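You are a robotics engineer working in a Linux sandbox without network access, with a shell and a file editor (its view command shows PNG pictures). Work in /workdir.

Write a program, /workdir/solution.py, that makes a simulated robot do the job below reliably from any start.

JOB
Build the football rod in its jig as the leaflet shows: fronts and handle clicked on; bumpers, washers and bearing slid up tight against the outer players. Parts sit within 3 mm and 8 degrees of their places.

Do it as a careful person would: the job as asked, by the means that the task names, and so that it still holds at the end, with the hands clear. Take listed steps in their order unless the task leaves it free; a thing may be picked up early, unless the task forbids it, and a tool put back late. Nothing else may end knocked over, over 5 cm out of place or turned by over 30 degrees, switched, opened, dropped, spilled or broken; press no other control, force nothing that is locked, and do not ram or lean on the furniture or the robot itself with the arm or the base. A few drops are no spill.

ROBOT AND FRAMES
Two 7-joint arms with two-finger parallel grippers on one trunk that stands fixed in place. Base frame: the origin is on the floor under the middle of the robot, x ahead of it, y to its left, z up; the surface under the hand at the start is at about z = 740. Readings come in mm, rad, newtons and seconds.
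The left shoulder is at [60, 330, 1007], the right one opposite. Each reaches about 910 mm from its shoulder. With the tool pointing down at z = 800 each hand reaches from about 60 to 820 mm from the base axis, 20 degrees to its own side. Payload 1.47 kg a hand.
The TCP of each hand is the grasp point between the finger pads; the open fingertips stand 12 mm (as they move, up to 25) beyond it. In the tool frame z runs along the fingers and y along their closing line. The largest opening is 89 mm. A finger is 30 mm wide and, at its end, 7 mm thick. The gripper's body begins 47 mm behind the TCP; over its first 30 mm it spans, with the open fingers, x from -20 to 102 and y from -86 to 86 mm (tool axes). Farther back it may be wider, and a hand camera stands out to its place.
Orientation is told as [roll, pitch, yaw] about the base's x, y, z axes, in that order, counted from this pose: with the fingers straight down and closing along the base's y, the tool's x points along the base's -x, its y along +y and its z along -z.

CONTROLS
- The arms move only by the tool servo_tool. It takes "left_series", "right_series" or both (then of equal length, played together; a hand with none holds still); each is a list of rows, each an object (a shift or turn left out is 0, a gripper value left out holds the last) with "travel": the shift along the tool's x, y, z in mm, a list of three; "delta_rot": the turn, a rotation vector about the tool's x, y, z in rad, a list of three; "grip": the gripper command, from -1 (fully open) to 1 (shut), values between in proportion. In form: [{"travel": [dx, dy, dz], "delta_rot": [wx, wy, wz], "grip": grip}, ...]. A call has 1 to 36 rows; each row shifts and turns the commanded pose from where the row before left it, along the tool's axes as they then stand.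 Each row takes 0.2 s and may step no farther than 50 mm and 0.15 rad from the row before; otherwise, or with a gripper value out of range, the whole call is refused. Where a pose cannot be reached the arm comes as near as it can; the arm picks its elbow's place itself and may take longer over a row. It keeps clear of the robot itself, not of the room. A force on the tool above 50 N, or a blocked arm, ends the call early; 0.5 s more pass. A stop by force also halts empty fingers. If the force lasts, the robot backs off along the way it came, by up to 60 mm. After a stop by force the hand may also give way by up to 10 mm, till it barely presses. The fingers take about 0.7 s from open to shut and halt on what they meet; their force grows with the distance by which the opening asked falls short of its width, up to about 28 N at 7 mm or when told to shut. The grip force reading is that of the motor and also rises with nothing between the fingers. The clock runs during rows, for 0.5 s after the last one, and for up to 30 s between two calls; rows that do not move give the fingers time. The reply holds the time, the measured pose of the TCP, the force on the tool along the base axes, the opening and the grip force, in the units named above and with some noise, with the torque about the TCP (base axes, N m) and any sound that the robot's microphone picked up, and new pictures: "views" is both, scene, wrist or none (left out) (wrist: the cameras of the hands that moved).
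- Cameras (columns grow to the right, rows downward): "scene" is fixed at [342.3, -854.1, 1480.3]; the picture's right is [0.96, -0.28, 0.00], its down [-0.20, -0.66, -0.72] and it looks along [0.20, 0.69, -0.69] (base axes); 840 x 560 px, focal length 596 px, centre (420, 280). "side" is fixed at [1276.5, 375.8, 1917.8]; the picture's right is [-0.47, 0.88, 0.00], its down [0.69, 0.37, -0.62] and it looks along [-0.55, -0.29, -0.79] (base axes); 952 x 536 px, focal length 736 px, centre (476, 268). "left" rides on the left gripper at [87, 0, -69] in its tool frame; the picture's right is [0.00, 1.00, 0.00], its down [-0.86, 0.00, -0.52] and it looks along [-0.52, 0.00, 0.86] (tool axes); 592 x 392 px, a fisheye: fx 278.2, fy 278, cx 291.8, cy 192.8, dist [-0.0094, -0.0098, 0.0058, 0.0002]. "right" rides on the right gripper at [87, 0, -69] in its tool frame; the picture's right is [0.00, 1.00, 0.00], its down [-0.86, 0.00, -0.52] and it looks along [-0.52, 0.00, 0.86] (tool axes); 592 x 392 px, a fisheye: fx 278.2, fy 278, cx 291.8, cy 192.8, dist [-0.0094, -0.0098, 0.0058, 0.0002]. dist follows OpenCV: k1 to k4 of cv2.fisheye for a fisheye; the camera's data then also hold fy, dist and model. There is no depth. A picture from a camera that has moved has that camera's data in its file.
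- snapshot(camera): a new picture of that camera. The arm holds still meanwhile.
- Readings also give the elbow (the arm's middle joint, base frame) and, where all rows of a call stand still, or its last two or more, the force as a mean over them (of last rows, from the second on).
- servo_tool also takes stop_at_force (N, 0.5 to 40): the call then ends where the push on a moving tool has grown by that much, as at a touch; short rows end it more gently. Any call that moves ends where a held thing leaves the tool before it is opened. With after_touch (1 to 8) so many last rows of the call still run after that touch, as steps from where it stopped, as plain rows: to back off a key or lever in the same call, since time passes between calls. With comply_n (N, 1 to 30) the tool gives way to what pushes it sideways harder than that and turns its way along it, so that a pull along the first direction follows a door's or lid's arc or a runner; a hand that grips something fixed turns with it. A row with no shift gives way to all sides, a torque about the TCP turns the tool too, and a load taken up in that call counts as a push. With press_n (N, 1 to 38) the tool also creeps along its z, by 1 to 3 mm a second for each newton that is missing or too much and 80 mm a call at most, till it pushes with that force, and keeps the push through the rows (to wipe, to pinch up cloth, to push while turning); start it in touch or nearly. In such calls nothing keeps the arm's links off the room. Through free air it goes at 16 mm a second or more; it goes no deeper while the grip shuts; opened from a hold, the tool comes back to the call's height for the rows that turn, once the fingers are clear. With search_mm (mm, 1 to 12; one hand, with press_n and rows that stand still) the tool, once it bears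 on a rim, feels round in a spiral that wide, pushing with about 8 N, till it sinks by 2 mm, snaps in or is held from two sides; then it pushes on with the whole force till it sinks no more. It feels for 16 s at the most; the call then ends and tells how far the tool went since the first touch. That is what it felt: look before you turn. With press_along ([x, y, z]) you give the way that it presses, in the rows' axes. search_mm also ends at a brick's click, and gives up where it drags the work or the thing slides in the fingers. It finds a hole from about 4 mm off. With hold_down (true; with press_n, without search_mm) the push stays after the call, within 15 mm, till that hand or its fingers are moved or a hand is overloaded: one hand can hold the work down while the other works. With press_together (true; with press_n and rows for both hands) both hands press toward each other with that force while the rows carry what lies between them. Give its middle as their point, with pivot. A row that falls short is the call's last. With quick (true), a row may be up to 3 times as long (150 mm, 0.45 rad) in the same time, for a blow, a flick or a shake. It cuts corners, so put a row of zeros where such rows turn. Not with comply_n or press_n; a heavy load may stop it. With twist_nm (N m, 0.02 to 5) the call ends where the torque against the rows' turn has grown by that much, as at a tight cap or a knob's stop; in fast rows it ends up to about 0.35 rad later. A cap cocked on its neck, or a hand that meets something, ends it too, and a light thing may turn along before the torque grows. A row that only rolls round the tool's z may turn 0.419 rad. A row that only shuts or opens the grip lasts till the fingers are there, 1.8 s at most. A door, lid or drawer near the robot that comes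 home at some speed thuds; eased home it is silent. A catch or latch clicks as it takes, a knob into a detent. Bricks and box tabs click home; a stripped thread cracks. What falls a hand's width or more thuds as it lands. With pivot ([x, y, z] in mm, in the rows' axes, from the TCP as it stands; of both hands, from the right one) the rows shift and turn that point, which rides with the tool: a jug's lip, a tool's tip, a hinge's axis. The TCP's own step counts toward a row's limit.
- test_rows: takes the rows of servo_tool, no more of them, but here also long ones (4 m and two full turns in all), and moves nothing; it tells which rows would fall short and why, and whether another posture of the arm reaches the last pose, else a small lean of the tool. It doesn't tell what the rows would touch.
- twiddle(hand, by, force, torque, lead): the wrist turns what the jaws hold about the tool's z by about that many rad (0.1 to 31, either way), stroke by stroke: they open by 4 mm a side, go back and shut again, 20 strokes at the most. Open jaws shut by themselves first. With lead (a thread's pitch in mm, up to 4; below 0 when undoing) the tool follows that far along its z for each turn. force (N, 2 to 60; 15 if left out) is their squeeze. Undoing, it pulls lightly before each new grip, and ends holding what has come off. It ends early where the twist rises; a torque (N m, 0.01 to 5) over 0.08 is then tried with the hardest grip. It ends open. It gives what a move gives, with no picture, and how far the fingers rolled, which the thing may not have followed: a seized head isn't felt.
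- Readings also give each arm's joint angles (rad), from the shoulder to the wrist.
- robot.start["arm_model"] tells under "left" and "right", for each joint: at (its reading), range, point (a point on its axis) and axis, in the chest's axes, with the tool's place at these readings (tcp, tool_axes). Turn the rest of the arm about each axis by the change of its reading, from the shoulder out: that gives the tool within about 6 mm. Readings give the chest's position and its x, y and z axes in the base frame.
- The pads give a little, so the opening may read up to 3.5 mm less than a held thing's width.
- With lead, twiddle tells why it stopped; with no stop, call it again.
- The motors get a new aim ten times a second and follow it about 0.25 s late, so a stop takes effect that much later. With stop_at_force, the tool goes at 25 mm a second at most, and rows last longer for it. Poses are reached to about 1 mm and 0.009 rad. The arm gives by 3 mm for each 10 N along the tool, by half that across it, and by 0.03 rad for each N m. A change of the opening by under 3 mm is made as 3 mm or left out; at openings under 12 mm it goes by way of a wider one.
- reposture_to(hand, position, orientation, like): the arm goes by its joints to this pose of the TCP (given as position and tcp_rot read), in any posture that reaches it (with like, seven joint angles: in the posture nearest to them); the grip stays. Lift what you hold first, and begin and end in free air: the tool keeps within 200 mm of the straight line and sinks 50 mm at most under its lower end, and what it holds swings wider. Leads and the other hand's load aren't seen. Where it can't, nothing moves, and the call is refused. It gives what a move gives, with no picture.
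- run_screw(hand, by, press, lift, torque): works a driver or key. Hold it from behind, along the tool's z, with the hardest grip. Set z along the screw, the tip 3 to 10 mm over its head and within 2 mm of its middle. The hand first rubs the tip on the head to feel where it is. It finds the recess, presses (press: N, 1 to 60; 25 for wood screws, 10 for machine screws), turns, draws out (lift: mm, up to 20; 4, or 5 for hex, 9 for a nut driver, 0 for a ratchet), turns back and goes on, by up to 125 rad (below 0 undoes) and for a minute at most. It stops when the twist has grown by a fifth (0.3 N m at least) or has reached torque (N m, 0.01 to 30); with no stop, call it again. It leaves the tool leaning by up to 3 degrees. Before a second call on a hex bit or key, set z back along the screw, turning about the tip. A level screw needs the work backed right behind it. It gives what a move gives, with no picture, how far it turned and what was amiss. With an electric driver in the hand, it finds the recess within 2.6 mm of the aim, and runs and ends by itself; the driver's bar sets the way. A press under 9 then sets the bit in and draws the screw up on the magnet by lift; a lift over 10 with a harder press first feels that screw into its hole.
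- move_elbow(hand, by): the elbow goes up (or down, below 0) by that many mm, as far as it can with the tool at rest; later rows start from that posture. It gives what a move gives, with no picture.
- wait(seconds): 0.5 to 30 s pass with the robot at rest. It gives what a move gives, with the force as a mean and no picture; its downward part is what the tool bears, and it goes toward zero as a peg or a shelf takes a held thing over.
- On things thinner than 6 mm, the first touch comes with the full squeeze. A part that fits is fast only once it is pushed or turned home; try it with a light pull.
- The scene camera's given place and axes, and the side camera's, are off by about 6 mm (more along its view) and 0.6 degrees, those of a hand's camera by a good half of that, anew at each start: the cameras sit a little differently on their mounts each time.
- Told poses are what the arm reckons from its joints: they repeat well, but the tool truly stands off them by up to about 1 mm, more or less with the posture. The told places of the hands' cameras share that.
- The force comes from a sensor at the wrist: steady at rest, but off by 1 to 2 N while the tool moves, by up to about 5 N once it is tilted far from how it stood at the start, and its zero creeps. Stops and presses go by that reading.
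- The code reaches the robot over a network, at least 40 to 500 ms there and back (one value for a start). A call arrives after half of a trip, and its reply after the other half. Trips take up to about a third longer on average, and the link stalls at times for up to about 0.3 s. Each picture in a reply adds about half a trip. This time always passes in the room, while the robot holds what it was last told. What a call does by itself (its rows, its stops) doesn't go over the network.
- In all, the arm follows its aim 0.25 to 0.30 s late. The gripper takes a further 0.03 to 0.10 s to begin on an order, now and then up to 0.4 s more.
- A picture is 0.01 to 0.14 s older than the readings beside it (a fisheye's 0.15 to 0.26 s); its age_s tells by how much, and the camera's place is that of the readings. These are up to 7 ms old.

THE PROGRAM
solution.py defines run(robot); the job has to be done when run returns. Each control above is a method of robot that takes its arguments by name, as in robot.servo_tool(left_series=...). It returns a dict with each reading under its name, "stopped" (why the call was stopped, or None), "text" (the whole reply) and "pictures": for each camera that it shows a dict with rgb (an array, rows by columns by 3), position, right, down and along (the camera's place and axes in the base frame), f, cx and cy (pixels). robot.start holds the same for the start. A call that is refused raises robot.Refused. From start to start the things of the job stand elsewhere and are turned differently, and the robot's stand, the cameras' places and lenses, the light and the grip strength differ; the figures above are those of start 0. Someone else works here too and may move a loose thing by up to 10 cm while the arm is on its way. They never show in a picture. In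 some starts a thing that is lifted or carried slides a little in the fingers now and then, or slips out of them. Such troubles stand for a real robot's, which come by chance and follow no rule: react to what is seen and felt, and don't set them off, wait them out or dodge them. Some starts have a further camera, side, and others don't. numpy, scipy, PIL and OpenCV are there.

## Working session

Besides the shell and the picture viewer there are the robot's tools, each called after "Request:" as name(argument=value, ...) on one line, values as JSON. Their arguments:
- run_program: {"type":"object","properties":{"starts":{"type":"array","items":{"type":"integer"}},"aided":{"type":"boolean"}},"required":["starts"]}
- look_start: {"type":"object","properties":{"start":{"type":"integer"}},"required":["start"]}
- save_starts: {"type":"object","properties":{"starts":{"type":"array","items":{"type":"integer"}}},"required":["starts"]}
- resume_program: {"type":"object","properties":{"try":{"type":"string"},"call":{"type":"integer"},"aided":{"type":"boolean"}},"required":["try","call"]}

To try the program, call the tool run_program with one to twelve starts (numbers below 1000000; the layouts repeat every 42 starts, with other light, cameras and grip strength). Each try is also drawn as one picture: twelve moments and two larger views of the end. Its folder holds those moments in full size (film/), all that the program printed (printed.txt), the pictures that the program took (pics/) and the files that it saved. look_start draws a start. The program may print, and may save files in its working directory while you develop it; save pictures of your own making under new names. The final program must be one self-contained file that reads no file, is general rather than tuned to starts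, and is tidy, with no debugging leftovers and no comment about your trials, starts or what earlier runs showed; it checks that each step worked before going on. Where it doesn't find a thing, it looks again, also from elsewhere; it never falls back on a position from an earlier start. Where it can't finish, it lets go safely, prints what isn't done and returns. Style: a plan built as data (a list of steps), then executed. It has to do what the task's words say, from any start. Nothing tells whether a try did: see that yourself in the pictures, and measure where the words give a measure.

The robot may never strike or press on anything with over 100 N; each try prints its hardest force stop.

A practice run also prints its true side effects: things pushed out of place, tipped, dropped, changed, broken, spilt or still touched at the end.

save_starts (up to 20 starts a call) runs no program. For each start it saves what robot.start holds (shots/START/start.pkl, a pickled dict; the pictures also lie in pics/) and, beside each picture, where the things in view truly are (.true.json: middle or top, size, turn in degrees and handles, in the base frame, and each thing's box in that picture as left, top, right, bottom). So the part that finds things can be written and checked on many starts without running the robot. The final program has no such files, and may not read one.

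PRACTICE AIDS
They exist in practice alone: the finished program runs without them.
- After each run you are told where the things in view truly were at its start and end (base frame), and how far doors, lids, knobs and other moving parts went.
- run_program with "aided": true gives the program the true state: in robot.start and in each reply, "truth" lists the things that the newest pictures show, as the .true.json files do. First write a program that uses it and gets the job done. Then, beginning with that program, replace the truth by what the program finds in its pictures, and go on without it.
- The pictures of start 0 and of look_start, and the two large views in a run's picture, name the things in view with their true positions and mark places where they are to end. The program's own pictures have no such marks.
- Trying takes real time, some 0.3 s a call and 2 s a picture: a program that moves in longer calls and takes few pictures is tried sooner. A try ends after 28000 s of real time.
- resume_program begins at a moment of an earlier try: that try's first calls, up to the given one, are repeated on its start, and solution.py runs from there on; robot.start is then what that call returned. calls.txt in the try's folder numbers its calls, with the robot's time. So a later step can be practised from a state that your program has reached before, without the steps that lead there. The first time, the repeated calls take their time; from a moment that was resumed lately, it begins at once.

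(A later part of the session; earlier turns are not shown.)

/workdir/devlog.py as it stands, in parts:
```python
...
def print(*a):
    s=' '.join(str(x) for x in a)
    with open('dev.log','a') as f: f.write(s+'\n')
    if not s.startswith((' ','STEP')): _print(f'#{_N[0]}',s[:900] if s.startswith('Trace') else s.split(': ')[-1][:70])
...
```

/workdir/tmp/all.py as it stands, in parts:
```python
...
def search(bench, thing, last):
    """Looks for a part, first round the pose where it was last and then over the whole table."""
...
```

```bash
cd /workdir && cat src/20_vision.py src/30_hands.py
```

```text
# ---------------------------------------------------------------- pictures

def white_balance(picture):
    """The colour of the picture's nearly neutral parts, which are mostly the table."""
    rgb = np.asarray(picture["rgb"], np.float32)[::4, ::4].reshape(-1, 3)
    neutral = rgb[(rgb.min(1) > 15) & (rgb.max(1) < 245) & (rgb[:, 0] < 1.6 * rgb[:, 2]) & (rgb[:, 0] > 0.8 * rgb[:, 2])]
    return np.median(neutral / neutral.mean(1, keepdims=True), axis=0) if len(neutral) else np.ones(3, np.float32)


class View:
    """A picture with its lens, the pose of its camera and the boxes of the robot that hide parts of it."""

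    def __init__(self, picture, balance, mount=np.eye(4), blockers=()):
        self.rgb = cv2.GaussianBlur(np.asarray(picture["rgb"], np.float32) / balance, (0, 0), 0.7)
        self.focal = np.array([picture["f"], picture.get("fy", picture["f"])])
        self.centre = np.array([picture["cx"], picture["cy"]])
        self.dist = picture["dist"] if picture.get("model") == "fisheye" else None
        turn = Rotation.from_matrix(np.c_[picture["right"], picture["down"], picture["along"]])
        self.told = pose(picture["position"], turn.as_rotvec())
        self.pose = self.told @ mount
        self.blockers = list(blockers)

    @property
    def eye(self):
        return self.pose[:3, 3]

    def lens(self, q):
        """Pixels of points in the camera's frame."""
        if self.dist is None:
            return self.centre + self.focal * q[..., :2] / np.maximum(q[..., 2:], 1.0)
        r = np.maximum(np.hypot(q[..., 0], q[..., 1]), 1e-9)
        angle = np.arctan2(r, q[..., 2])
        bend = 1 + sum(k * angle ** (2 * i + 2) for i, k in enumerate(self.dist))
        return self.centre + self.focal * q[..., :2] * (angle * bend / r)[..., None]

    def pixels(self, points):
        return self.lens(apply(inverse(self.pose), points))

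    def shows(self, pixels, margin=2):
        size = np.array(self.rgb.shape[1::-1])
        inside = np.all((pixels > margin) & (pixels < size - 1 - margin), axis=-1)
        if self.dist is not None:
            inside &= np.linalg.norm((pixels - self.centre) / self.focal, axis=-1) < 1.03 - margin / self.focal[0]
        return inside

    def sample(self, pixels):
        grid = np.asarray(pixels, np.float32).reshape(len(pixels), -1, 2)
        colours = cv2.remap(self.rgb, grid, None, cv2.INTER_CUBIC, borderMode=cv2.BORDER_REPLICATE)
        return np.maximum(colours, 0).reshape(np.shape(pixels)[:-1] + (3,))

    def hidden(self, points, others=()):
        """Which points of the base frame lie behind the robot's boxes or the other boxes."""
        boxes = np.array([*self.blockers, *others]).reshape(-1, 4, 4)
        back = np.linalg.inv(boxes)
        eye = (back[:, :3, :3] @ self.eye + back[:, :3, 3])[:, None]
        rate = (points - self.eye) @ back[:, :3, :3].swapaxes(1, 2) + 1e-12
        near, far = (-np.sign(rate) - eye) / rate, (np.sign(rate) - eye) / rate
        return np.any((near.max(-1) < np.minimum(far.min(-1), 1)) & (near.max(-1) > 0), axis=0)


def likeness(rgb, colour):
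    """A number that is higher on the named colour than on what lies round it."""
    r, g, b = np.moveaxis(rgb, -1, 0)
    total = r + g + b + 25
    light, red, yellow = np.log(total), (r - g) / total, (g - b) / total
    warmth = red + yellow
    return {"blue": lambda: -3 * warmth,
            "orange": lambda: 3 * red,
            "tan": lambda: 0.4 * light - 5 * np.abs(warmth - 0.12),
            "wood": lambda: -4 * np.abs(warmth - 0.17),
            "white": lambda: light - 3 * np.abs(warmth),
            "black": lambda: -light - 2 * np.abs(warmth),
            "light": lambda: light,
            "warm": lambda: 4 * warmth}[colour]()


def membership(rgb, colour):
    """1 on what is brown, dark grey rubber or else pale (light grey or white), and 0 on other colours."""
    r, g, b = np.moveaxis(rgb, -1, 0)
    total = r + g + b + 25
    red, yellow = (r - g) / total, (g - b) / total
    if colour == "brown":
        limits = [(red - 0.035) / 0.03, (0.2 - red) / 0.04, (red - yellow + 0.03) / 0.03]
    elif colour == "rubber":
        limits = [(0.09 - np.abs(red + yellow)) / 0.04, (120 - total) / 30]
    else:
        limits = 2 * [(0.17 - np.abs(red + yellow - 0.03)) / 0.06, (total - 60) / 50]
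    return np.clip(limits, 0, 1).prod(0)


def contrast(inside, outside, colour):
    """How much an edge looks like the border of that colour.

    Glossy and pale things, and holes in them, may be lighter or darker than what is round them, and so may rubber in the shade."""
    if colour not in ("metal", "brown", "pale", "hole", "rubber"):
        return likeness(inside, colour) - likeness(outside, colour)
    change = np.hypot(contrast(inside, outside, "light"), contrast(inside, outside, "warm"))
    if colour == "metal":
        return change
    change = np.minimum(1.6 * change, 1) * membership(outside if colour == "hole" else inside, colour)
    return np.maximum(change, contrast(inside, outside, "black")) if colour == "rubber" else change


def model_edges(view, solids, T, others=(), spacing=3.0):
    """Visible outline points of a model at pose T, in the model's frame, with tangents, normals and colours."""
    eye = apply(inverse(T), view.eye)
    found = []
    for solid in solids:
        if solid.colour:
            per_pixel = np.linalg.norm(np.clip(eye, solid.points.min(0), solid.points.max(0)) - eye) / view.focal[0]
            points, tangents, normals = solid.outline(eye, spacing * per_pixel)
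            found.append((points, tangents, normals, np.full(len(points), solid.colour, object)))
    points, tangents, normals, colours = (np.concatenate(part) for part in zip(*found))
    keep = view.shows(view.pixels(apply(T, points)), 4)
    points, tangents, normals, colours = points[keep], tangents[keep], normals[keep], colours[keep]
    reach = np.linalg.norm(points - eye, axis=1)
    probes = points + np.array([-1.5, -0.3, 0.3, 2.0])[:, None, None] * normals * (reach / view.focal[0])[:, None]
    entries = np.array([solid.entry(eye, probes.reshape(-1, 3)) for solid in solids]).reshape(len(solids), 4, -1)
    depth = (entries.min(0) - 1) * reach
    same = np.isfinite(depth) & (np.array([solid.colour for solid in solids], object)[entries.argmin(0)] == colours)
    keep = same[:2].all(0) & (~same[2:] & (depth[2:] > -3)).all(0)
    keep &= ~view.hidden(apply(T, probes[::3].reshape(-1, 3)), others).reshape(2, -1).any(0)
    return points[keep], tangents[keep], normals[keep], colours[keep]


def match_edges(view, edges, T, radius):
    """Looks across each outline point for its edge: model points, pixels, normals and weights."""
    points, tangents, normals, colours = edges
    at = view.pixels(apply(T, points))
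    along = unit(view.pixels(apply(T, points + 0.1 * tangents)) - at)
    across = along[:, ::-1] * (1, -1)
    across *= np.sign(np.sum(across * (view.pixels(apply(T, points + 0.1 * normals)) - at), 1))[:, None]
    offsets = np.arange(-radius - 2, radius + 2.01, 0.5)
    line = at[:, None] + offsets[:, None] * across[:, None]
    rgb = sum(view.sample(line + side * along[:, None]) for side in (-1, 0, 1)) / 3
    drop = np.zeros((len(points), len(offsets) - 6))
    for colour in set(colours):
        drop[colours == colour] = np.clip(contrast(rgb[colours == colour, :-6], rgb[colours == colour, 6:], colour), 0, 1)
    slope = np.linalg.norm(rgb[:, 2:-4] - rgb[:, 4:-2], axis=-1)
    offsets = offsets[3:-3]
    peak = (slope[:, 1:-1] >= slope[:, :-2]) & (slope[:, 1:-1] > slope[:, 2:])
    score = peak * (drop * np.sqrt(slope))[:, 1:-1] * np.exp(-0.7 * (offsets[1:-1] / radius) ** 2)
    best, rows = score.argmax(1) + 1, np.arange(len(points))
    before, top, after = (slope[rows, best + i] for i in (-1, 0, 1))
    offset = offsets[best] + np.clip(0.25 * (after - before) / np.maximum(2 * top - before - after, 1e-6), -0.3, 0.3)
    weight = np.clip((drop[rows, best] - 0.06) / 0.3, 0, 1) * np.clip(top / 5, 0, 1) * (score.max(1) > 0)
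    return points, at + offset[:, None] * across, across, weight


class Fit:
    """Fits a model's outline to pictures.

    place(x, view) gives the model's pose in the camera's frame for the parameters x, which start
    at zero and are expected within sigma. agreement is the share of the outline that was found;
    in all_round every direction of the outline counts alike, so that a straight edge earns little."""

    def __init__(self, views, solids, place, sigma, radii=(8, 5, 3, 2), others=()):
        sigma = np.asarray(sigma, float)
        x = np.zeros(len(sigma))
        self.x, self.agreement, self.all_round, self.count = x, 0.0, 0.0, 0
        for radius in radii:
            matches = []
            for view in views:
                T = view.pose @ place(x, view)
                edges = model_edges(view, solids, T, others)
                if len(edges[0]):
                    matches.append((view, *match_edges(view, edges, T, radius)))
            if not matches:
                return
            weight = np.concatenate([match[4] for match in matches])

            def misses(x):
                return np.concatenate([np.sum((view.lens(apply(place(x, view), points)) - pixels) * across, 1)
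                                       for view, points, pixels, across, _ in matches])

            miss = misses(x)
            slopes = np.array([(misses(x + 1e-3 * s) - miss) * 1e3 for s in np.diag(sigma)]).T
            for scale in radius * np.array([0.6, 0.4, 0.25, 0.25]):
                w = 0.5 * weight / (1 + (miss / scale) ** 2) ** 2
                normal = slopes.T @ (w[:, None] * slopes) + np.eye(len(x))
                x = x - sigma * np.linalg.solve(normal, slopes.T @ (w * miss) + x / sigma)
                miss = misses(x)
        self.matches, self.miss = matches, miss
        self.x, self.count = x, len(weight)
        found = ((weight > 0.2) & (np.abs(miss) < 1.2)) * min(self.count / 25, 1)
        rarity = np.concatenate([1 / np.sum(np.clip(match[3] @ match[3].T, 0, 1) ** 8, 1) for match in matches])
        self.agreement, self.all_round = found.mean(), np.average(found, weights=rarity)


def fit_pose(views, solids, T, sigma, radii=(8, 5, 3, 2), others=(), frame=None):
    """Fits a model near the pose T. sigma holds shifts along and turns about the axes of frame (or of T)."""
    middle = T if frame is None else frame
    local = inverse(middle) @ T
    fit = Fit(views, solids, lambda x, view: inverse(view.pose) @ middle @ pose(x[:3], x[3:]) @ local,
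              np.maximum(sigma, 1e-6), radii, others)
    fit.pose = middle @ pose(fit.x[:3], fit.x[3:]) @ local
    return fit


def best_fit(views, solids, starts, *arguments):
    """The best of the fits from one pose or several."""
    return max((fit_pose(views, solids, T, *arguments) for T in np.reshape(starts, (-1, 4, 4))), key=lambda fit: fit.agreement)


class Scan:
    """Searches a picture for a model's outline on a map of the level at the given height.

    What lies behind the masks (boxes) counts as unseen."""

    PITCH, CELL, WAYS = 1.5, 48, 16

    def __init__(self, view, middle, reach, height, size, masks=()):
        self.view, self.height, self.maps = view, height, {}
        self.border = int(1.3 * size / self.PITCH) + 30
        self.cells = np.ceil(2 * np.array(reach) / self.PITCH / self.CELL).astype(int)
        shape = self.cells * self.CELL + 2 * self.border
        self.origin = np.array(middle[:2]) - shape * self.PITCH / 2
        grid = np.moveaxis(np.indices(shape), 0, -1) * self.PITCH + self.origin
        pixels = view.pixels(np.dstack([grid, np.full(shape, height)]))
        self.rgb, self.seen = cv2.GaussianBlur(view.sample(pixels), (0, 0), 0.6), view.shows(pixels).astype(np.uint8)
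        for mask in (*masks, *view.blockers):
            points = box_corners([mask])
            if points[:, 2].max() < view.eye[2] - 10:
                cv2.fillConvexPoly(self.seen, cv2.convexHull(self.on_map(points)[:, ::-1].astype(np.int32)), 0)

    def edge_map(self, colour, way):
        if (colour, way) not in self.maps:
            step = 1.6 * np.array([np.sin(2 * np.pi * way / self.WAYS), np.cos(2 * np.pi * way / self.WAYS)])
            outside, inside = (cv2.warpAffine(self.rgb, np.c_[np.eye(2), s], self.rgb.shape[1::-1]) for s in (-step, step))
            strength = np.clip((contrast(inside, outside, colour) - 0.05) / 0.25, 0, 1).astype(np.float32) * self.seen
            self.maps[colour, way] = cv2.GaussianBlur(cv2.dilate(strength, np.ones((2, 2))), (0, 0), 0.8).astype(np.float16)
        return self.maps[colour, way]

    def on_map(self, points):
        eye = self.view.eye
        level = eye + (points - eye) * ((self.height - eye[2]) / (points[:, 2] - eye[2]))[:, None]
        return (level[:, :2] - self.origin) / self.PITCH

    def run(self, solids, stances, colour=None):
        """The best (score, pose) of each cell. Stances are poses over the origin; cells without the colour are left out."""
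        found, half = [], self.CELL // 2
        for cell in np.ndindex(*self.cells):
            i, j = self.border + half + self.CELL * np.array(cell)
            window = np.s_[i - half - 6:i + half + 6, j - half - 6:j + half + 6]
            if np.sum(self.seen[window] * (likeness(self.rgb[window], colour) > 0.5 if colour else 1)) >= 25:
                place = (*(self.origin + self.PITCH * np.array([i, j])), 0)
                found.append(max((self.try_stance(solids, shifted(T, place)) for T in stances), key=lambda result: result[0]))
        return sorted(found, key=lambda result: -result[0])

    def try_stance(self, solids, T):
        points, tangents, normals, colours = model_edges(self.view, solids, T, spacing=5.0)
        at = self.on_map(apply(T, points))
        across = (self.on_map(apply(T, points + tangents)) - at)[:, ::-1] * (1, -1)
        across *= np.sign(np.sum(across * (self.on_map(apply(T, points + normals)) - at), 1))[:, None]
        ways = np.round(np.arctan2(across[:, 1], across[:, 0]) * self.WAYS / (2 * np.pi)).astype(int) % self.WAYS
        total = np.zeros((self.CELL, self.CELL), np.float32)
        for (i, j), colour, way in zip(np.round(at).astype(int) - self.CELL // 2, colours, ways):
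            window = self.edge_map(colour, way)[max(i, 0):i + self.CELL, max(j, 0):j + self.CELL]
            if window.shape == total.shape:
                total += window
        best = np.array(np.unravel_index(total.argmax(), total.shape)) - self.CELL // 2
        return total.max() / max(len(points) + 5, 20), shifted(T, (*(self.PITCH * best), 0))


def striped(view, T):
    """Whether the player at T shows the stripes of a front."""
    along, across = np.meshgrid(np.arange(-2, 27, 2.0), np.arange(-11, 11.1, 1.0))
    chest = view.sample(view.pixels(apply(T, np.dstack([along, across, np.full_like(along, HALF)]))))
    orange = np.median(likeness(chest, "orange"), axis=1)
    return max(orange[:8].min(), orange[-8:].min()) < 0.55 * orange[9:14].mean()


def find_hole(view, rod, y, reach=10.0):
    """How clearly a hole shows near y on the rod, how far along from y it is, and how far it is rolled from the top.

    The reflections on the rod run along it, so only the rim of a hole changes the picture along the rod."""
    step, radius = 0.25, 2.7
    eye = apply(inverse(rod), view.eye)
    rolls = np.arctan2(eye[0], eye[2]) + np.arange(-1.2, 1.2, step / ROD_RADIUS)
    shifts = np.arange(-reach - 5, reach + 5, step)
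    roll, shift = np.meshgrid(rolls, shifts)
    skin = view.sample(view.pixels(apply(rod, np.dstack([ROD_RADIUS * np.sin(roll), y + shift, ROD_RADIUS * np.cos(roll)]))))
    change = np.zeros(roll.shape, np.float32)
    change[2:-2] = np.tanh(contrast(skin[4:], skin[:-4], "metal") / 0.35)
    across, along = step * (np.indices((33, 33))[::-1] - 16)
    off = np.hypot(ROD_RADIUS * np.sin(across / ROD_RADIUS), along)
    rim = np.exp(-((off - radius) / 0.4) ** 2) * np.abs(along)
    score = cv2.filter2D(change - np.median(change, axis=0), -1, rim / rim.sum(), borderType=cv2.BORDER_CONSTANT)
    i, j = np.unravel_index(score.argmax(), score.shape)
    return score[i, j], shifts[i], rolls[j]


# ---------------------------------------------------------------- the hands

OPEN = 88.8
SPAN = 636.0
FOLDED = 260.0
WRIST = 247.0
CAMERA = np.array([87.0, 0.0, -69.0])


class Trouble(Exception):
    """A step went otherwise than planned."""


def tip_length(width):
    """How far the fingertips stand beyond the TCP at an opening."""
    return np.sqrt(55.0 ** 2 - (width / 2 - 9.0) ** 2) - 29.9


def finger_boxes(width):
    """The fingers, their links and the palm, in the tool's frame."""
    half, tip = width / 2, tip_length(width)
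    parts = [((-15, 15), (half, half + 7), (tip - 10, tip)), ((-15, 15), (half, half + 12), (tip - 45, tip - 10)),
             ((-16, 16), (half - 2, half + 24), (tip - 60, tip - 45)), ((-18, 18), (0, half + 45), (tip - 105, tip - 60))]
    return np.array([box(xs, side * np.array(ys), zs) for xs, ys, zs in parts for side in (-1, 1)])


@lru_cache(64)
def gripper_boxes(width):
    body = [box((-20, 102), (-50, 50), (-77, -47)), box((-45, 110), (-52, 52), (-140, -77)), box((-60, 60), (-60, 60), (-300, -140))]
    return np.concatenate([finger_boxes(width), body])


def tool_pose(position, yaw, lean=(0, 0, 0)):
    """Fingers down, turned by yaw and then leant by a rotation vector of the base frame."""
    return pose(position, lean) @ pose(turn=(0, 0, yaw)) @ TOOL_DOWN


def yaw_and_lean(T):
    axis = np.cross(-Z, T[:3, 2])
    lean = unit(axis) * np.arctan2(np.linalg.norm(axis), -T[2, 2])
    return yaw_of(pose(turn=-lean) @ T @ TOOL_DOWN), lean


class Hand:
    """One arm with its gripper and camera. load is the thing it holds, held that thing's pose in the tool's frame."""

    def __init__(self, rig, name):
        self.rig, self.name = rig, name
        self.side = 1 if name == "left" else -1
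        self.shoulder = np.add(rig.reading["chest position"], rig.reading["arm_model"][name]["point"][0])
        self.mount, self.balance = np.eye(4), white_balance(rig.reading["pictures"][name])
        self.load, self.held = None, None
        self.aim = self.tool
        self.yaw = self.wound_yaw(self.aim)

    @property
    def tool(self):
        turn = Rotation.from_euler("xyz", self.rig.reading[self.name + "_tcp_rot"]).as_rotvec()
        return pose(self.rig.reading[self.name + "_position"], turn) @ TOOL_DOWN

    @property
    def width(self):
        return self.rig.reading[self.name + "_width"]

    @property
    def shut(self):
        return self.width < 2

    @property
    def grip_force(self):
        return self.rig.reading[self.name + "_grip_force"]

    @property
    def lost_load(self):
        """Whether the fingers have nothing to press on. Rubber is held too softly to tell by the force."""
        return self.shut or (self.grip_force < 3 and self.load.kind is not BUMPER)

    @property
    def force(self):
        return np.array(self.rig.reading[self.name + "_wrist_force"], float)

    @property
    def twist(self):
        """How far the upper arm is rolled from the posture with the elbow up. Rows let it drift toward the joints' ends."""
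        return abs(self.rig.reading[self.name + "_joint angles"][2])

    def posture(self, position, axis, yaw):
        """How far the wrist is from the shoulder (the arm spans 648 mm) and the last joint from its stop (0 to 2 pi)."""
        out = position - WRIST * axis - self.shoulder
        along = out @ axis
        aside = np.sqrt(np.maximum(np.sum(out ** 2, -1) - along ** 2, 0))
        return np.hypot(along, aside - 76), self.side * (yaw - np.arctan2(out[..., 1], out[..., 0]))

    def wound_yaw(self, T):
        """The yaw of a tool pose, counted the way round that the last joint allows."""
        yaw = yaw_and_lean(T)[0]
        return yaw - self.side * 2 * np.pi * np.floor((self.posture(T[:3, 3], T[:3, 2], yaw)[1] + 0.3) / (2 * np.pi))

    def stretch(self, T):
        return self.posture(T[:3, 3], T[:3, 2], 0)[0]

    def reaches(self, T, span=SPAN):
        stretch, turn = self.posture(T[:3, 3], T[:3, 2], self.wound_yaw(T))
        from_other_arm = np.linalg.norm(T[:2, 3] - self.shoulder[:2] * (1, -1))
        return 165 < stretch < span and 0.12 < turn < 2 * np.pi - 0.45 and from_other_arm > 280

    def drawn_in(self, T):
        """The tool pose, moved level toward the shoulder if it is out of reach."""
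        return shifted(T, 1.2 * max(self.stretch(T) - SPAN - 4, 0) * unit((self.shoulder - T[:3, 3]) * (1, 1, 0)))

    def boxes(self, width):
        """The gripper at an opening, with its load, in the tool's frame."""
        gripper = gripper_boxes(round(width))
        return np.concatenate([gripper, self.held @ self.load.kind.boxes]) if self.load else gripper

    def line(self, start, yaw, goal, step, count=None):
        """Poses from start to goal, turning the way that the wrist allows, and the yaw at the end."""
        lean, (end_yaw, end_lean) = yaw_and_lean(start)[1], yaw_and_lean(goal)
        turn = wrap(end_yaw - yaw)
        if abs(turn) > 0.35:
            turn = self.wound_yaw(goal) - yaw
        swing = np.hypot(turn, np.linalg.norm(end_lean - lean)) + 0.4 * min(abs(turn), np.linalg.norm(end_lean - lean))
        count = count or int(max(distance(start, goal) / step, swing / 0.13)) + 1
        poses = [tool_pose(start[:3, 3] + (goal[:3, 3] - start[:3, 3]) * s, yaw + turn * s, lean + (end_lean - lean) * s)
                 for s in np.arange(1, count + 1) / count]
        return poses, yaw + turn

    def move(self, *goals, step=45.0, width=None, **options):
        return self.rig.move({self: goals}, step, width, **options)

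    def settle(self, goal, tolerance=0.5):
        return self.rig.settle({self: goal}, tolerance)

    def swing(self, goal):
        """Goes by the joints to a pose high in the air with the fingers down, and ends with the elbow up."""
        robot, out, yaw = self.rig.robot, goal[:3, 3] - self.shoulder, self.wound_yaw(goal)
        like = [-self.side * np.arctan2(out[1], out[0]), 0, 0, 2, 0, 1.2, self.posture(goal[:3, 3], -Z, yaw)[1] - np.pi]
        with suppress(robot.Refused):
            self.rig.reading.update(robot.reposture_to(hand=self.name, position=goal[:3, 3].tolist(),
                                                       orientation=[0, 0, float(wrap(yaw))], like=[float(a) for a in like]))
            self.aim, self.yaw = self.tool, self.wound_yaw(self.tool)

    def ease_arm(self):
        """Helps an arm that has fallen short of its goal: the elbow goes up, and a folded arm also out."""
        with suppress(self.rig.robot.Refused):
            self.rig.reading.update(self.rig.robot.move_elbow(hand=self.name, by=150))
        if self.stretch(self.tool) < FOLDED:
            self.move(shifted(self.aim, 70 * Z + 55 * unit((self.tool[:3, 3] - self.shoulder) * (1, 1, 0))), step=20)

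    def grip(self, width):
        self.rig.grip([self], width)
        return self.width

    def view(self, picture):
        return View(picture, self.balance, self.mount, self.tool @ finger_boxes(self.width))

    def look(self):
        time.sleep(0.25)  # a picture is that much older than its readings
        self.rig.reading.update(self.rig.robot.snapshot(camera=self.name))
        return self.view(self.rig.reading["pictures"][self.name])


class Rig:
    """The robot with its latest readings."""

    def __init__(self, robot):
        self.robot, self.reading = robot, dict(robot.start)
        self.left, self.right = Hand(self, "left"), Hand(self, "right")
        self.hands = (self.left, self.right)
        self.snaps = 0

    def send(self, series, **options):
        reply = self.robot.servo_tool(**{hand.name + "_series": rows for hand, rows in series.items()}, **options)
        self.reading.update(reply)
        self.snaps += any(line.startswith("heard") and "snap" in line for line in reply["text"].splitlines())
        for hand in self.hands:
            if hand.load:
                hand.load.pose = hand.tool @ hand.held
        return reply["stopped"] or ("out of reach" if "out of reach" in reply["text"] else None)

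    def grip(self, hands, width):
        self.send({hand: [{"grip": float(np.clip(1 - 2 * width / OPEN, -1, 1))}] for hand in hands})

    def move(self, goals, step=45.0, width=None, **options):
        """Moves one hand or both through their goal poses. Returns why it was stopped, or None."""
        paths = {hand: [hand.aim] for hand in goals}
        yaws = {hand: hand.yaw for hand in goals}
        for leg in zip(*goals.values()):
            count = max(len(hand.line(paths[hand][-1], yaws[hand], goal, step)[0]) for hand, goal in zip(goals, leg))
            for hand, goal in zip(goals, leg):
                poses, yaws[hand] = hand.line(paths[hand][-1], yaws[hand], goal, step, count)
                paths[hand] += poses
        length = len(next(iter(paths.values())))
        for first in range(0, length - 1, 36):
            series = {}
            for hand, path in paths.items():
                steps = [inverse(a) @ b for a, b in zip(path[first:first + 36], path[first + 1:])]
                series[hand] = [{"travel": T[:3, 3].tolist(), "delta_rot": turn_of(T).tolist()} for T in steps]
                if width is not None:
                    series[hand][0]["grip"] = float(np.clip(1 - 2 * width / OPEN, -1, 1))
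            stopped = self.send(series, **options)
            for hand, path in paths.items():
                self.track(hand, path[first:first + 37], stopped or "press_n" in options)
            if stopped:
                return stopped
        return None

    @staticmethod
    def track(hand, path, cut_short):
        """Keeps up with where the arm is commanded to be, which its readings scatter round."""
        reached = min(range(len(path)), key=lambda i: np.linalg.norm((path[i] - hand.tool) * (100, 100, 100, 1)))
        for T in path[1:reached + 1] + [hand.tool]:
            hand.yaw += wrap(yaw_and_lean(T)[0] - hand.yaw)
        off = inverse(path[-1]) @ hand.tool
        loaded = np.linalg.norm(hand.force) > 4
        share = 1.0 if cut_short or (np.linalg.norm(off[:3, 3]) > 2.5 and not loaded) else 0.0 if loaded else 0.3
        hand.aim = path[-1] @ pose(share * off[:3, 3], share * turn_of(off))

    def settle(self, goals, tolerance=0.5):
        """Moves to the goals and trims the positions until the readings agree with them."""
        stopped = self.move({hand: [goal] for hand, goal in goals.items()}, 25.0)
        for _ in range(3):
            offs = {hand: goal[:3, 3] - hand.tool[:3, 3] for hand, goal in goals.items()}
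            trims = {hand: [shifted(hand.aim, 0.6 * off)] for hand, off in offs.items() if np.linalg.norm(off) > tolerance}
            if stopped or not trims:
                break
            stopped = self.move(trims)
        return stopped
```

```bash
cd /workdir && awk 'length>120 {print FILENAME": "FNR": "length}' src/*.py | wc -l; python -c "import black" 2>&1; python -c "import autopep8" 2>&1; python -c "import yapf" 2>&1; python -c "import pyflakes" 2>&1; cp -r src /workdir/tmp/src_before_wrap; awk 'length>120 {print substr(FILENAME,5,2)":"FNR}' src/*.py | tr '\n' ' '
```

```text
65
Traceback (most recent call last):
  File "<string>", line 1, in <module>
    import black
ModuleNotFoundError: No module named 'black'
Traceback (most recent call last):
  File "<string>", line 1, in <module>
    import autopep8
ModuleNotFoundError: No module named 'autopep8'
Traceback (most recent call last):
  File "<string>", line 1, in <module>
    import yapf
ModuleNotFoundError: No module named 'yapf'
Traceback (most recent call last):
  File "<string>", line 1, in <module>
    import pyflakes
ModuleNotFoundError: No module named 'pyflakes'
10:138 15:56 15:99 15:100 15:101 15:116 20:8 20:96 20:140 20:204 20:231 20:233 20:242 20:249 20:284 30:25 30:31 30:86 30:90 30:126 30:142 30:226 40:21 40:52 40:60 40:108 40:111 40:120 40:125 40:130 40:269 40:295 40:299 40:310 40:311 40:314 40:325 40:363 40:364 40:368 40:383 40:385 40:387 40:399 40:400 40:407 50:19 50:29 50:37 50:58 50:85 50:107 50:116 50:179 50:185 50:191 50:263 50:279 60:69 60:136 60:163 60:419 60:454 60:466 60:467 
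```

```bash
cd /workdir && cat > wrap.py <<'E'
import glob,ast,re
LIM=120
def wrap_file(p):
    src=open(p).read();out=[];stack=[];manual=[]
    for ln,line in enumerate(src.split('\n'),1):
        def scan(line,stack):
            stack=list(stack);c=[];q=None
            for i,ch in enumerate(line):
                if q:
                    if ch==q:q=None
                    continue
                if ch=='"': q=ch;continue
                if ch=='#': break
                if ch in '([{': stack.append(i+1)
                elif ch in ')]}' and stack: stack.pop()
                elif ch==' ' and stack and line[:i].strip():
                    rest=line[i+1:]
                    if rest.startswith(('for ','if ')): c.append((len(stack),0,i,stack[-1]))
                    elif line[i-1]==',' and not re.search(r'for [\w, ()]*$',line[:i]) and not re.search(r'lambda [\w, ]*$',line[:i]): c.append((len(stack),1,i,stack[-1]))
                    elif rest.startswith(('and ','or ')): c.append((len(stack),2,i,stack[-1]))
            return stack,c
        doc=line.lstrip().startswith('"""') or line.rstrip().endswith('"""')
        if len(line)>LIM and not doc:
            _,c=scan(line,stack)
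            c=[x for x in c if x[2]<=LIM and x[3]+len(line)-x[2]-1<=LIM and x[3]<70]
            if c:
                d,k,i,col=min(c,key=lambda x:(x[0],x[1],-x[2]))
                a,b=line[:i],' '*col+line[i+1:];out+=[a,b]
                print(p[-14:],ln);print(a);print(b)
                stack,_=scan(a,stack);stack,_=scan(b,stack);continue
        if len(line)>LIM: manual.append((ln,line))
        if not doc: stack,_=scan(line,stack)
        out.append(line)
    new='\n'.join(out);assert ast.dump(ast.parse(new))==ast.dump(ast.parse(src))
    return new,manual
import sys
M=[]
for p in sorted(glob.glob('/workdir/src/*.py')):
    new,m=wrap_file(p);M+=[(p[-14:],*x) for x in m]
    if 'w' in sys.argv[1:]: open(p,'w').write(new)
print('MANUAL');[print(*x) for x in M]
E
python wrap.py
```

```text
10_geometry.py 138
    cuts = [radius * (1 - np.array([np.cos(a) * np.cos(b), np.sin(a) * np.cos(b), np.sin(b)])) for a in angles
            for b in angles]
c/15_things.py 56
    solids.append(Solid(np.array([(47.9 + 12 * np.cos(a) * np.cos(b), 11.8 * np.sin(a) * np.cos(b),
                                   height(1.2 + 12.8 * np.sin(b)))
c/15_things.py 99
            [box((-20, 20), (-210, 210), (0, RACK_FLOOR)),
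             *(box((-18, 18), (y - 7.5, y + 7.5), (0, 18)) for y in (190, 25)),
c/15_things.py 100
             *(box((-17, 17), (y - half, y + half), (0, 13.5))
               for y, half in ((140, 12), (75, 12), (-30, 16), (-145, 52)))])
c/15_things.py 101
LEAFLET = Kind("leaflet", [],
               [pose((36, 0, 0), (0, 0.66, 0)) @ box((0, 40), (-240, 240), (z, z + 34)) for z in range(0, 340, 34)])
c/15_things.py 116
SLEEVE_END = [lathe([(2.5 - SLEEVE / 2, 8), (SLEEVE / 2, 8)], "black"),
              lathe([(SLEEVE / 2, 7.8), (SLEEVE, 7.8)], "metal"),
c/20_vision.py 8
    neutral = rgb[(rgb.min(1) > 15) & (rgb.max(1) < 245) & (rgb[:,
                                                                0] < 1.6 * rgb[:, 2]) & (rgb[:, 0] > 0.8 * rgb[:, 2])]
c/20_vision.py 140
        drop[colours == colour] = np.clip(contrast(rgb[colours == colour, :-6], rgb[colours == colour, 6:], colour), 0,
                                          1)
c/20_vision.py 204
    return max((fit_pose(views, solids, T, *arguments) for T in np.reshape(starts, (-1, 4, 4))),
               key=lambda fit: fit.agreement)
c/20_vision.py 231
            outside, inside = (cv2.warpAffine(self.rgb, np.c_[np.eye(2), s], self.rgb.shape[1::-1])
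                               for s in (-step, step))
c/20_vision.py 233
            self.maps[colour, way] = cv2.GaussianBlur(cv2.dilate(strength, np.ones((2, 2))), (0, 0),
                                                      0.8).astype(np.float16)
c/20_vision.py 249
                found.append(max((self.try_stance(solids, shifted(T, place))
                                  for T in stances), key=lambda result: result[0]))
c/20_vision.py 284
    skin = view.sample(view.pixels(apply(rod,
                                         np.dstack([ROD_RADIUS * np.sin(roll), y + shift, ROD_RADIUS * np.cos(roll)]))))
rc/30_hands.py 25
             ((-16, 16), (half - 2, half + 24), (tip - 60, tip - 45)),
             ((-18, 18), (0, half + 45), (tip - 105, tip - 60))]
rc/30_hands.py 31
    body = [box((-20, 102), (-50, 50), (-77, -47)), box((-45, 110), (-52, 52), (-140, -77)),
            box((-60, 60), (-60, 60), (-300, -140))]
rc/30_hands.py 126
        poses = [tool_pose(start[:3, 3] + (goal[:3, 3] - start[:3, 3]) * s, yaw + turn * s,
                           lean + (end_lean - lean) * s)
rc/30_hands.py 142
                                                       orientation=[0, 0, float(wrap(yaw))],
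                                                       like=[float(a) for a in like]))
rc/30_hands.py 226
            trims = {hand: [shifted(hand.aim, 0.6 * off)] for hand, off in offs.items()
                     if np.linalg.norm(off) > tolerance}
rc/40_bench.py 21
        self.jig, self.rack, self.rest, self.leaflet, self.rod = (Thing(kind)
                                                                  for kind in (JIG, RACK, REST, LEAFLET, ROD))
rc/40_bench.py 52
        fit = max((self.fit(thing, [view], thing.pose, FLAT, radii, pose(thing.pose[:3, 3]))
                   for radii in ((14, 8, 5, 3, 2), (4, 3, 2, 2))),
rc/40_bench.py 60
        return any(other is not thing and other.pose is not None and other.kind is thing.kind
                   and distance(other.pose, T) < 12
rc/40_bench.py 108
    costs = 1 + (cv2.blur(heights,
                          (7, 7)) - heights.min()) / 6 + 3 * ((GRID[..., 0] < 290) | (np.abs(GRID[..., 1]) > 540))
rc/40_bench.py 111
        costs += 30 * (np.maximum(stretch - SPAN - 4,
                                  0) + (np.abs(turn - 3) > 3)) + 0.08 * np.maximum(FOLDED - stretch, 0)
rc/40_bench.py 120
    graph = sum(csr_matrix((length * (costs[a] + costs[b]).ravel() / 2, (a.ravel(), b.ravel())), (costs.size,) * 2)
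                for a, b, length in links)
rc/40_bench.py 130
    first, swing, last = (carrying_map(hand, tops, turning[part], yaws[part])
                          for part in (np.s_[:1], np.s_[:], np.s_[-1:]))
rc/40_bench.py 269
        racks = Scan(view, apply(jig, (125, -45, 0)), (70, 140), TABLE + 24,
                     215).run(FULL_RACK, askew(0.21, 0.015, TABLE))
rc/40_bench.py 295
    return [look_at(bench, point, 230, side * np.array(yaws), hands=[bench.hand(side)])
            for yaws in ((0, 0.6), (np.pi, 2.5))]
rc/40_bench.py 310
    sleeve = best(fit_pose(views, SLEEVE_END, T, (5, 4, 10, 0.06, 0, 0.04), (14, 8, 5, 3, 2), others)
                  for view, height in product(views, heights)
rc/40_bench.py 314
    starts = [rod_through(near + length * unit((x + aside, y, height) - near), near, 0)
              for aside, height in product(range(-32, 33, 8), heights)]
rc/40_bench.py 325
    found = Scan(view, sleeve[:3, 3], (30, 140), sleeve[2, 3],
                 SLEEVE).run(SLEEVE_END, [shifted(sleeve, sleeve[:3, 3] * (-1, -1, 0))])
rc/40_bench.py 363
        scan = Scan(view, guess[:3, 3], (35, 35), TABLE + rise + 12, 60, ()
                    if rise else bench.boxes(thing, among=bench.parts))
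rc/40_bench.py 364
        starts += [T for group in stances(kind)
                   for _, T in scan.run(kind.solids, [shifted(T, rise * Z) for T in group])]
rc/40_bench.py 368
    fits = [fit for fit in fits if fit.count > 40 and -15 < clearance(fit.pose @ kind.boxes, room, 7) < 7
            and not bench.taken(thing, fit.pose)]
rc/40_bench.py 385
        views = [look_at(bench, guess[:3, 3], 170, yaws)
                 for yaws in ((np.pi, 0, 0.8, -0.8), (np.pi / 2, -np.pi / 2, 2.4, -2.4))]
rc/40_bench.py 387
            fit = bench.fit(stand, views, [stand.pose @ pose(x * X) for x in (-12, -6, 0, 6, 12)],
                            (5, 1, 0, 0, 0, 0.02), (5, 3, 2))
rc/40_bench.py 399
            for group in stances(thing.kind) for score, T in scan.run(thing.kind.solids, group, colour)[:6]
            if score > 0.3]
rc/40_bench.py 400
    return [fit.pose for fit in sorted(fits, key=lambda fit: -fit.all_round)
            if fit.all_round > 0.4 and fit.pose[0, 3] > TABLE_EDGE]
rc/40_bench.py 407
    for place, yaws in [(near, (np.pi, 0.8, -0.8)),
                        *((place, (0, np.pi / 2, -np.pi / 2, np.pi)) for place in (near, *places))]:
c/50_grasps.py 19
    flanks = [(34.0, corners(np.r_[-7:6, 22:31], [0], np.arange(3, 12.0))),
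              (26.0, corners(range(-27, -10), [0], range(4, 11))),
c/50_grasps.py 37
    return [*top_grasps(kind),
            *(grasp._replace(tool=UPSIDE_DOWN @ grasp.tool) for grasp in top_grasps(FRONT if kind is BACK else BACK))]
c/50_grasps.py 58
        grasps += [Grasp(1 + 0.03 * abs(aside) - 0.04 * deep, pad_pose((aside, 0, -deep), 0, (0, 0, 0), length), length,
                         firm=False)
c/50_grasps.py 85
    return max((min(shut, *(clearance(backed(T, by) @ gripper_boxes(round(opening)), room, 6)
                            for by in (0, 20, HOVER))), opening)
c/50_grasps.py 107
            cost += 0.8 * sum(other is hand and distance(T, pick) < 8 and angle_between(T, pick) < 0.15
                              for other, T in bench.tried)
c/50_grasps.py 116
    places = [(x - back, y / 2 + aside, TABLE)
              for aside, back in product((0, 60, -60, 130, -130, 220, -220), (180, 240))]
c/50_grasps.py 179
        if hand.reaches(end) and clear(end, upward, 8) and clear(start, np.outer(range(10, length, 10), heading(angle)),
                                                                 1):
c/50_grasps.py 191
        if stopped in (None, "out of reach") and distance(hand.tool,
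                                                          path[-1]) < 8 and np.linalg.norm(hand.force - free) < 8:
c/50_grasps.py 263
        known = [thing for thing in known
                 if clearance(thing.pose @ thing.kind.boxes, goal @ thing.kind.boxes) < 5] or known
c/50_grasps.py 279
        return [np.eye(4)] if thing.pose[2, 2] > 0 else [pose(turn=slope * Y)
                                                         for slope in (-1.05, -1.2, 1.05)] + [UPSIDE_DOWN]
rc/60_steps.py 136
NEAR_ENDS = [Place(side, side * out, -side) for out in (330, 310, 290, 350, 270, *range(190, 60, -20))
             for side in (1, -1)]
rc/60_steps.py 419
    free = next((d - 5 for d in np.arange(14, length, 2)
                 if clearance(shifted(push.line, d * push.way) @ opened, room, 1) < 0
rc/60_steps.py 466
        for starts, play, least in ((near, 1, 0.6), (anywhere, 1, 0.6), (cocked, 5, 0.72),
                                    (near, 1, 0.6 if kind is WASHER else 0.48)):
rc/60_steps.py 467
            fit = bench.fit(thing, [view], starts, (1, 2, 0.5 * play, 0.02 * play, 0, 0.02 * play),
                            (8, 6, 3, 2)[play == 1:])
MANUAL
c/20_vision.py 96     Glossy and pale things, and holes in them, may be lighter or darker than what is round them, and so may rubber in the shade."""
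c/20_vision.py 242         """The best (score, pose) of each cell. Stances are poses over the origin; cells without the colour are left out."""
rc/30_hands.py 86         """How far the upper arm is rolled from the posture with the elbow up. Rows let it drift toward the joints' ends."""
rc/30_hands.py 90         """How far the wrist is from the shoulder (the arm spans 648 mm) and the last joint from its stop (0 to 2 pi)."""
rc/40_bench.py 125     """The way for a loaded hand: low over the table, round things rather than over them, turning where there is room."""
rc/40_bench.py 299     """Finds the rod wherever it lies between the leaflet and the front of the jig: its black end, then the gleam of the other."""
rc/40_bench.py 311                   for _, T in Scan(view, middle, (190, 105), height, SLEEVE).run(SLEEVE_END, askew(0.2, 0.05, height))[:2])
rc/40_bench.py 383     """Looks closely from two sides at what may be the thing, which may have shifted a stand as it fell. True if it is."""
c/50_grasps.py 29                     cost = 0.02 * abs(touch[:, 0].mean() - 2) + 15 / len(touch) + 2 * abs(lean) + 0.4 * (yaw == 0) + 0.2 * (high - 2)
c/50_grasps.py 185     """Carries the load, low over the things, till it is at the goal pose. Where it catches, it has slid in the fingers."""
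rc/60_steps.py 69     """Lays a half on the goal from that far above it; it is to go down to within seated. Returns the hand and the half."""
rc/60_steps.py 163     """Looks at the rod, expected at T, before a hand: the view, the middle of its hole and its roll (nan if none shows)."""
rc/60_steps.py 454     """Looks from above at a fitting on the rod and returns how far it is from its place. It may sit cocked on the tip."""
```

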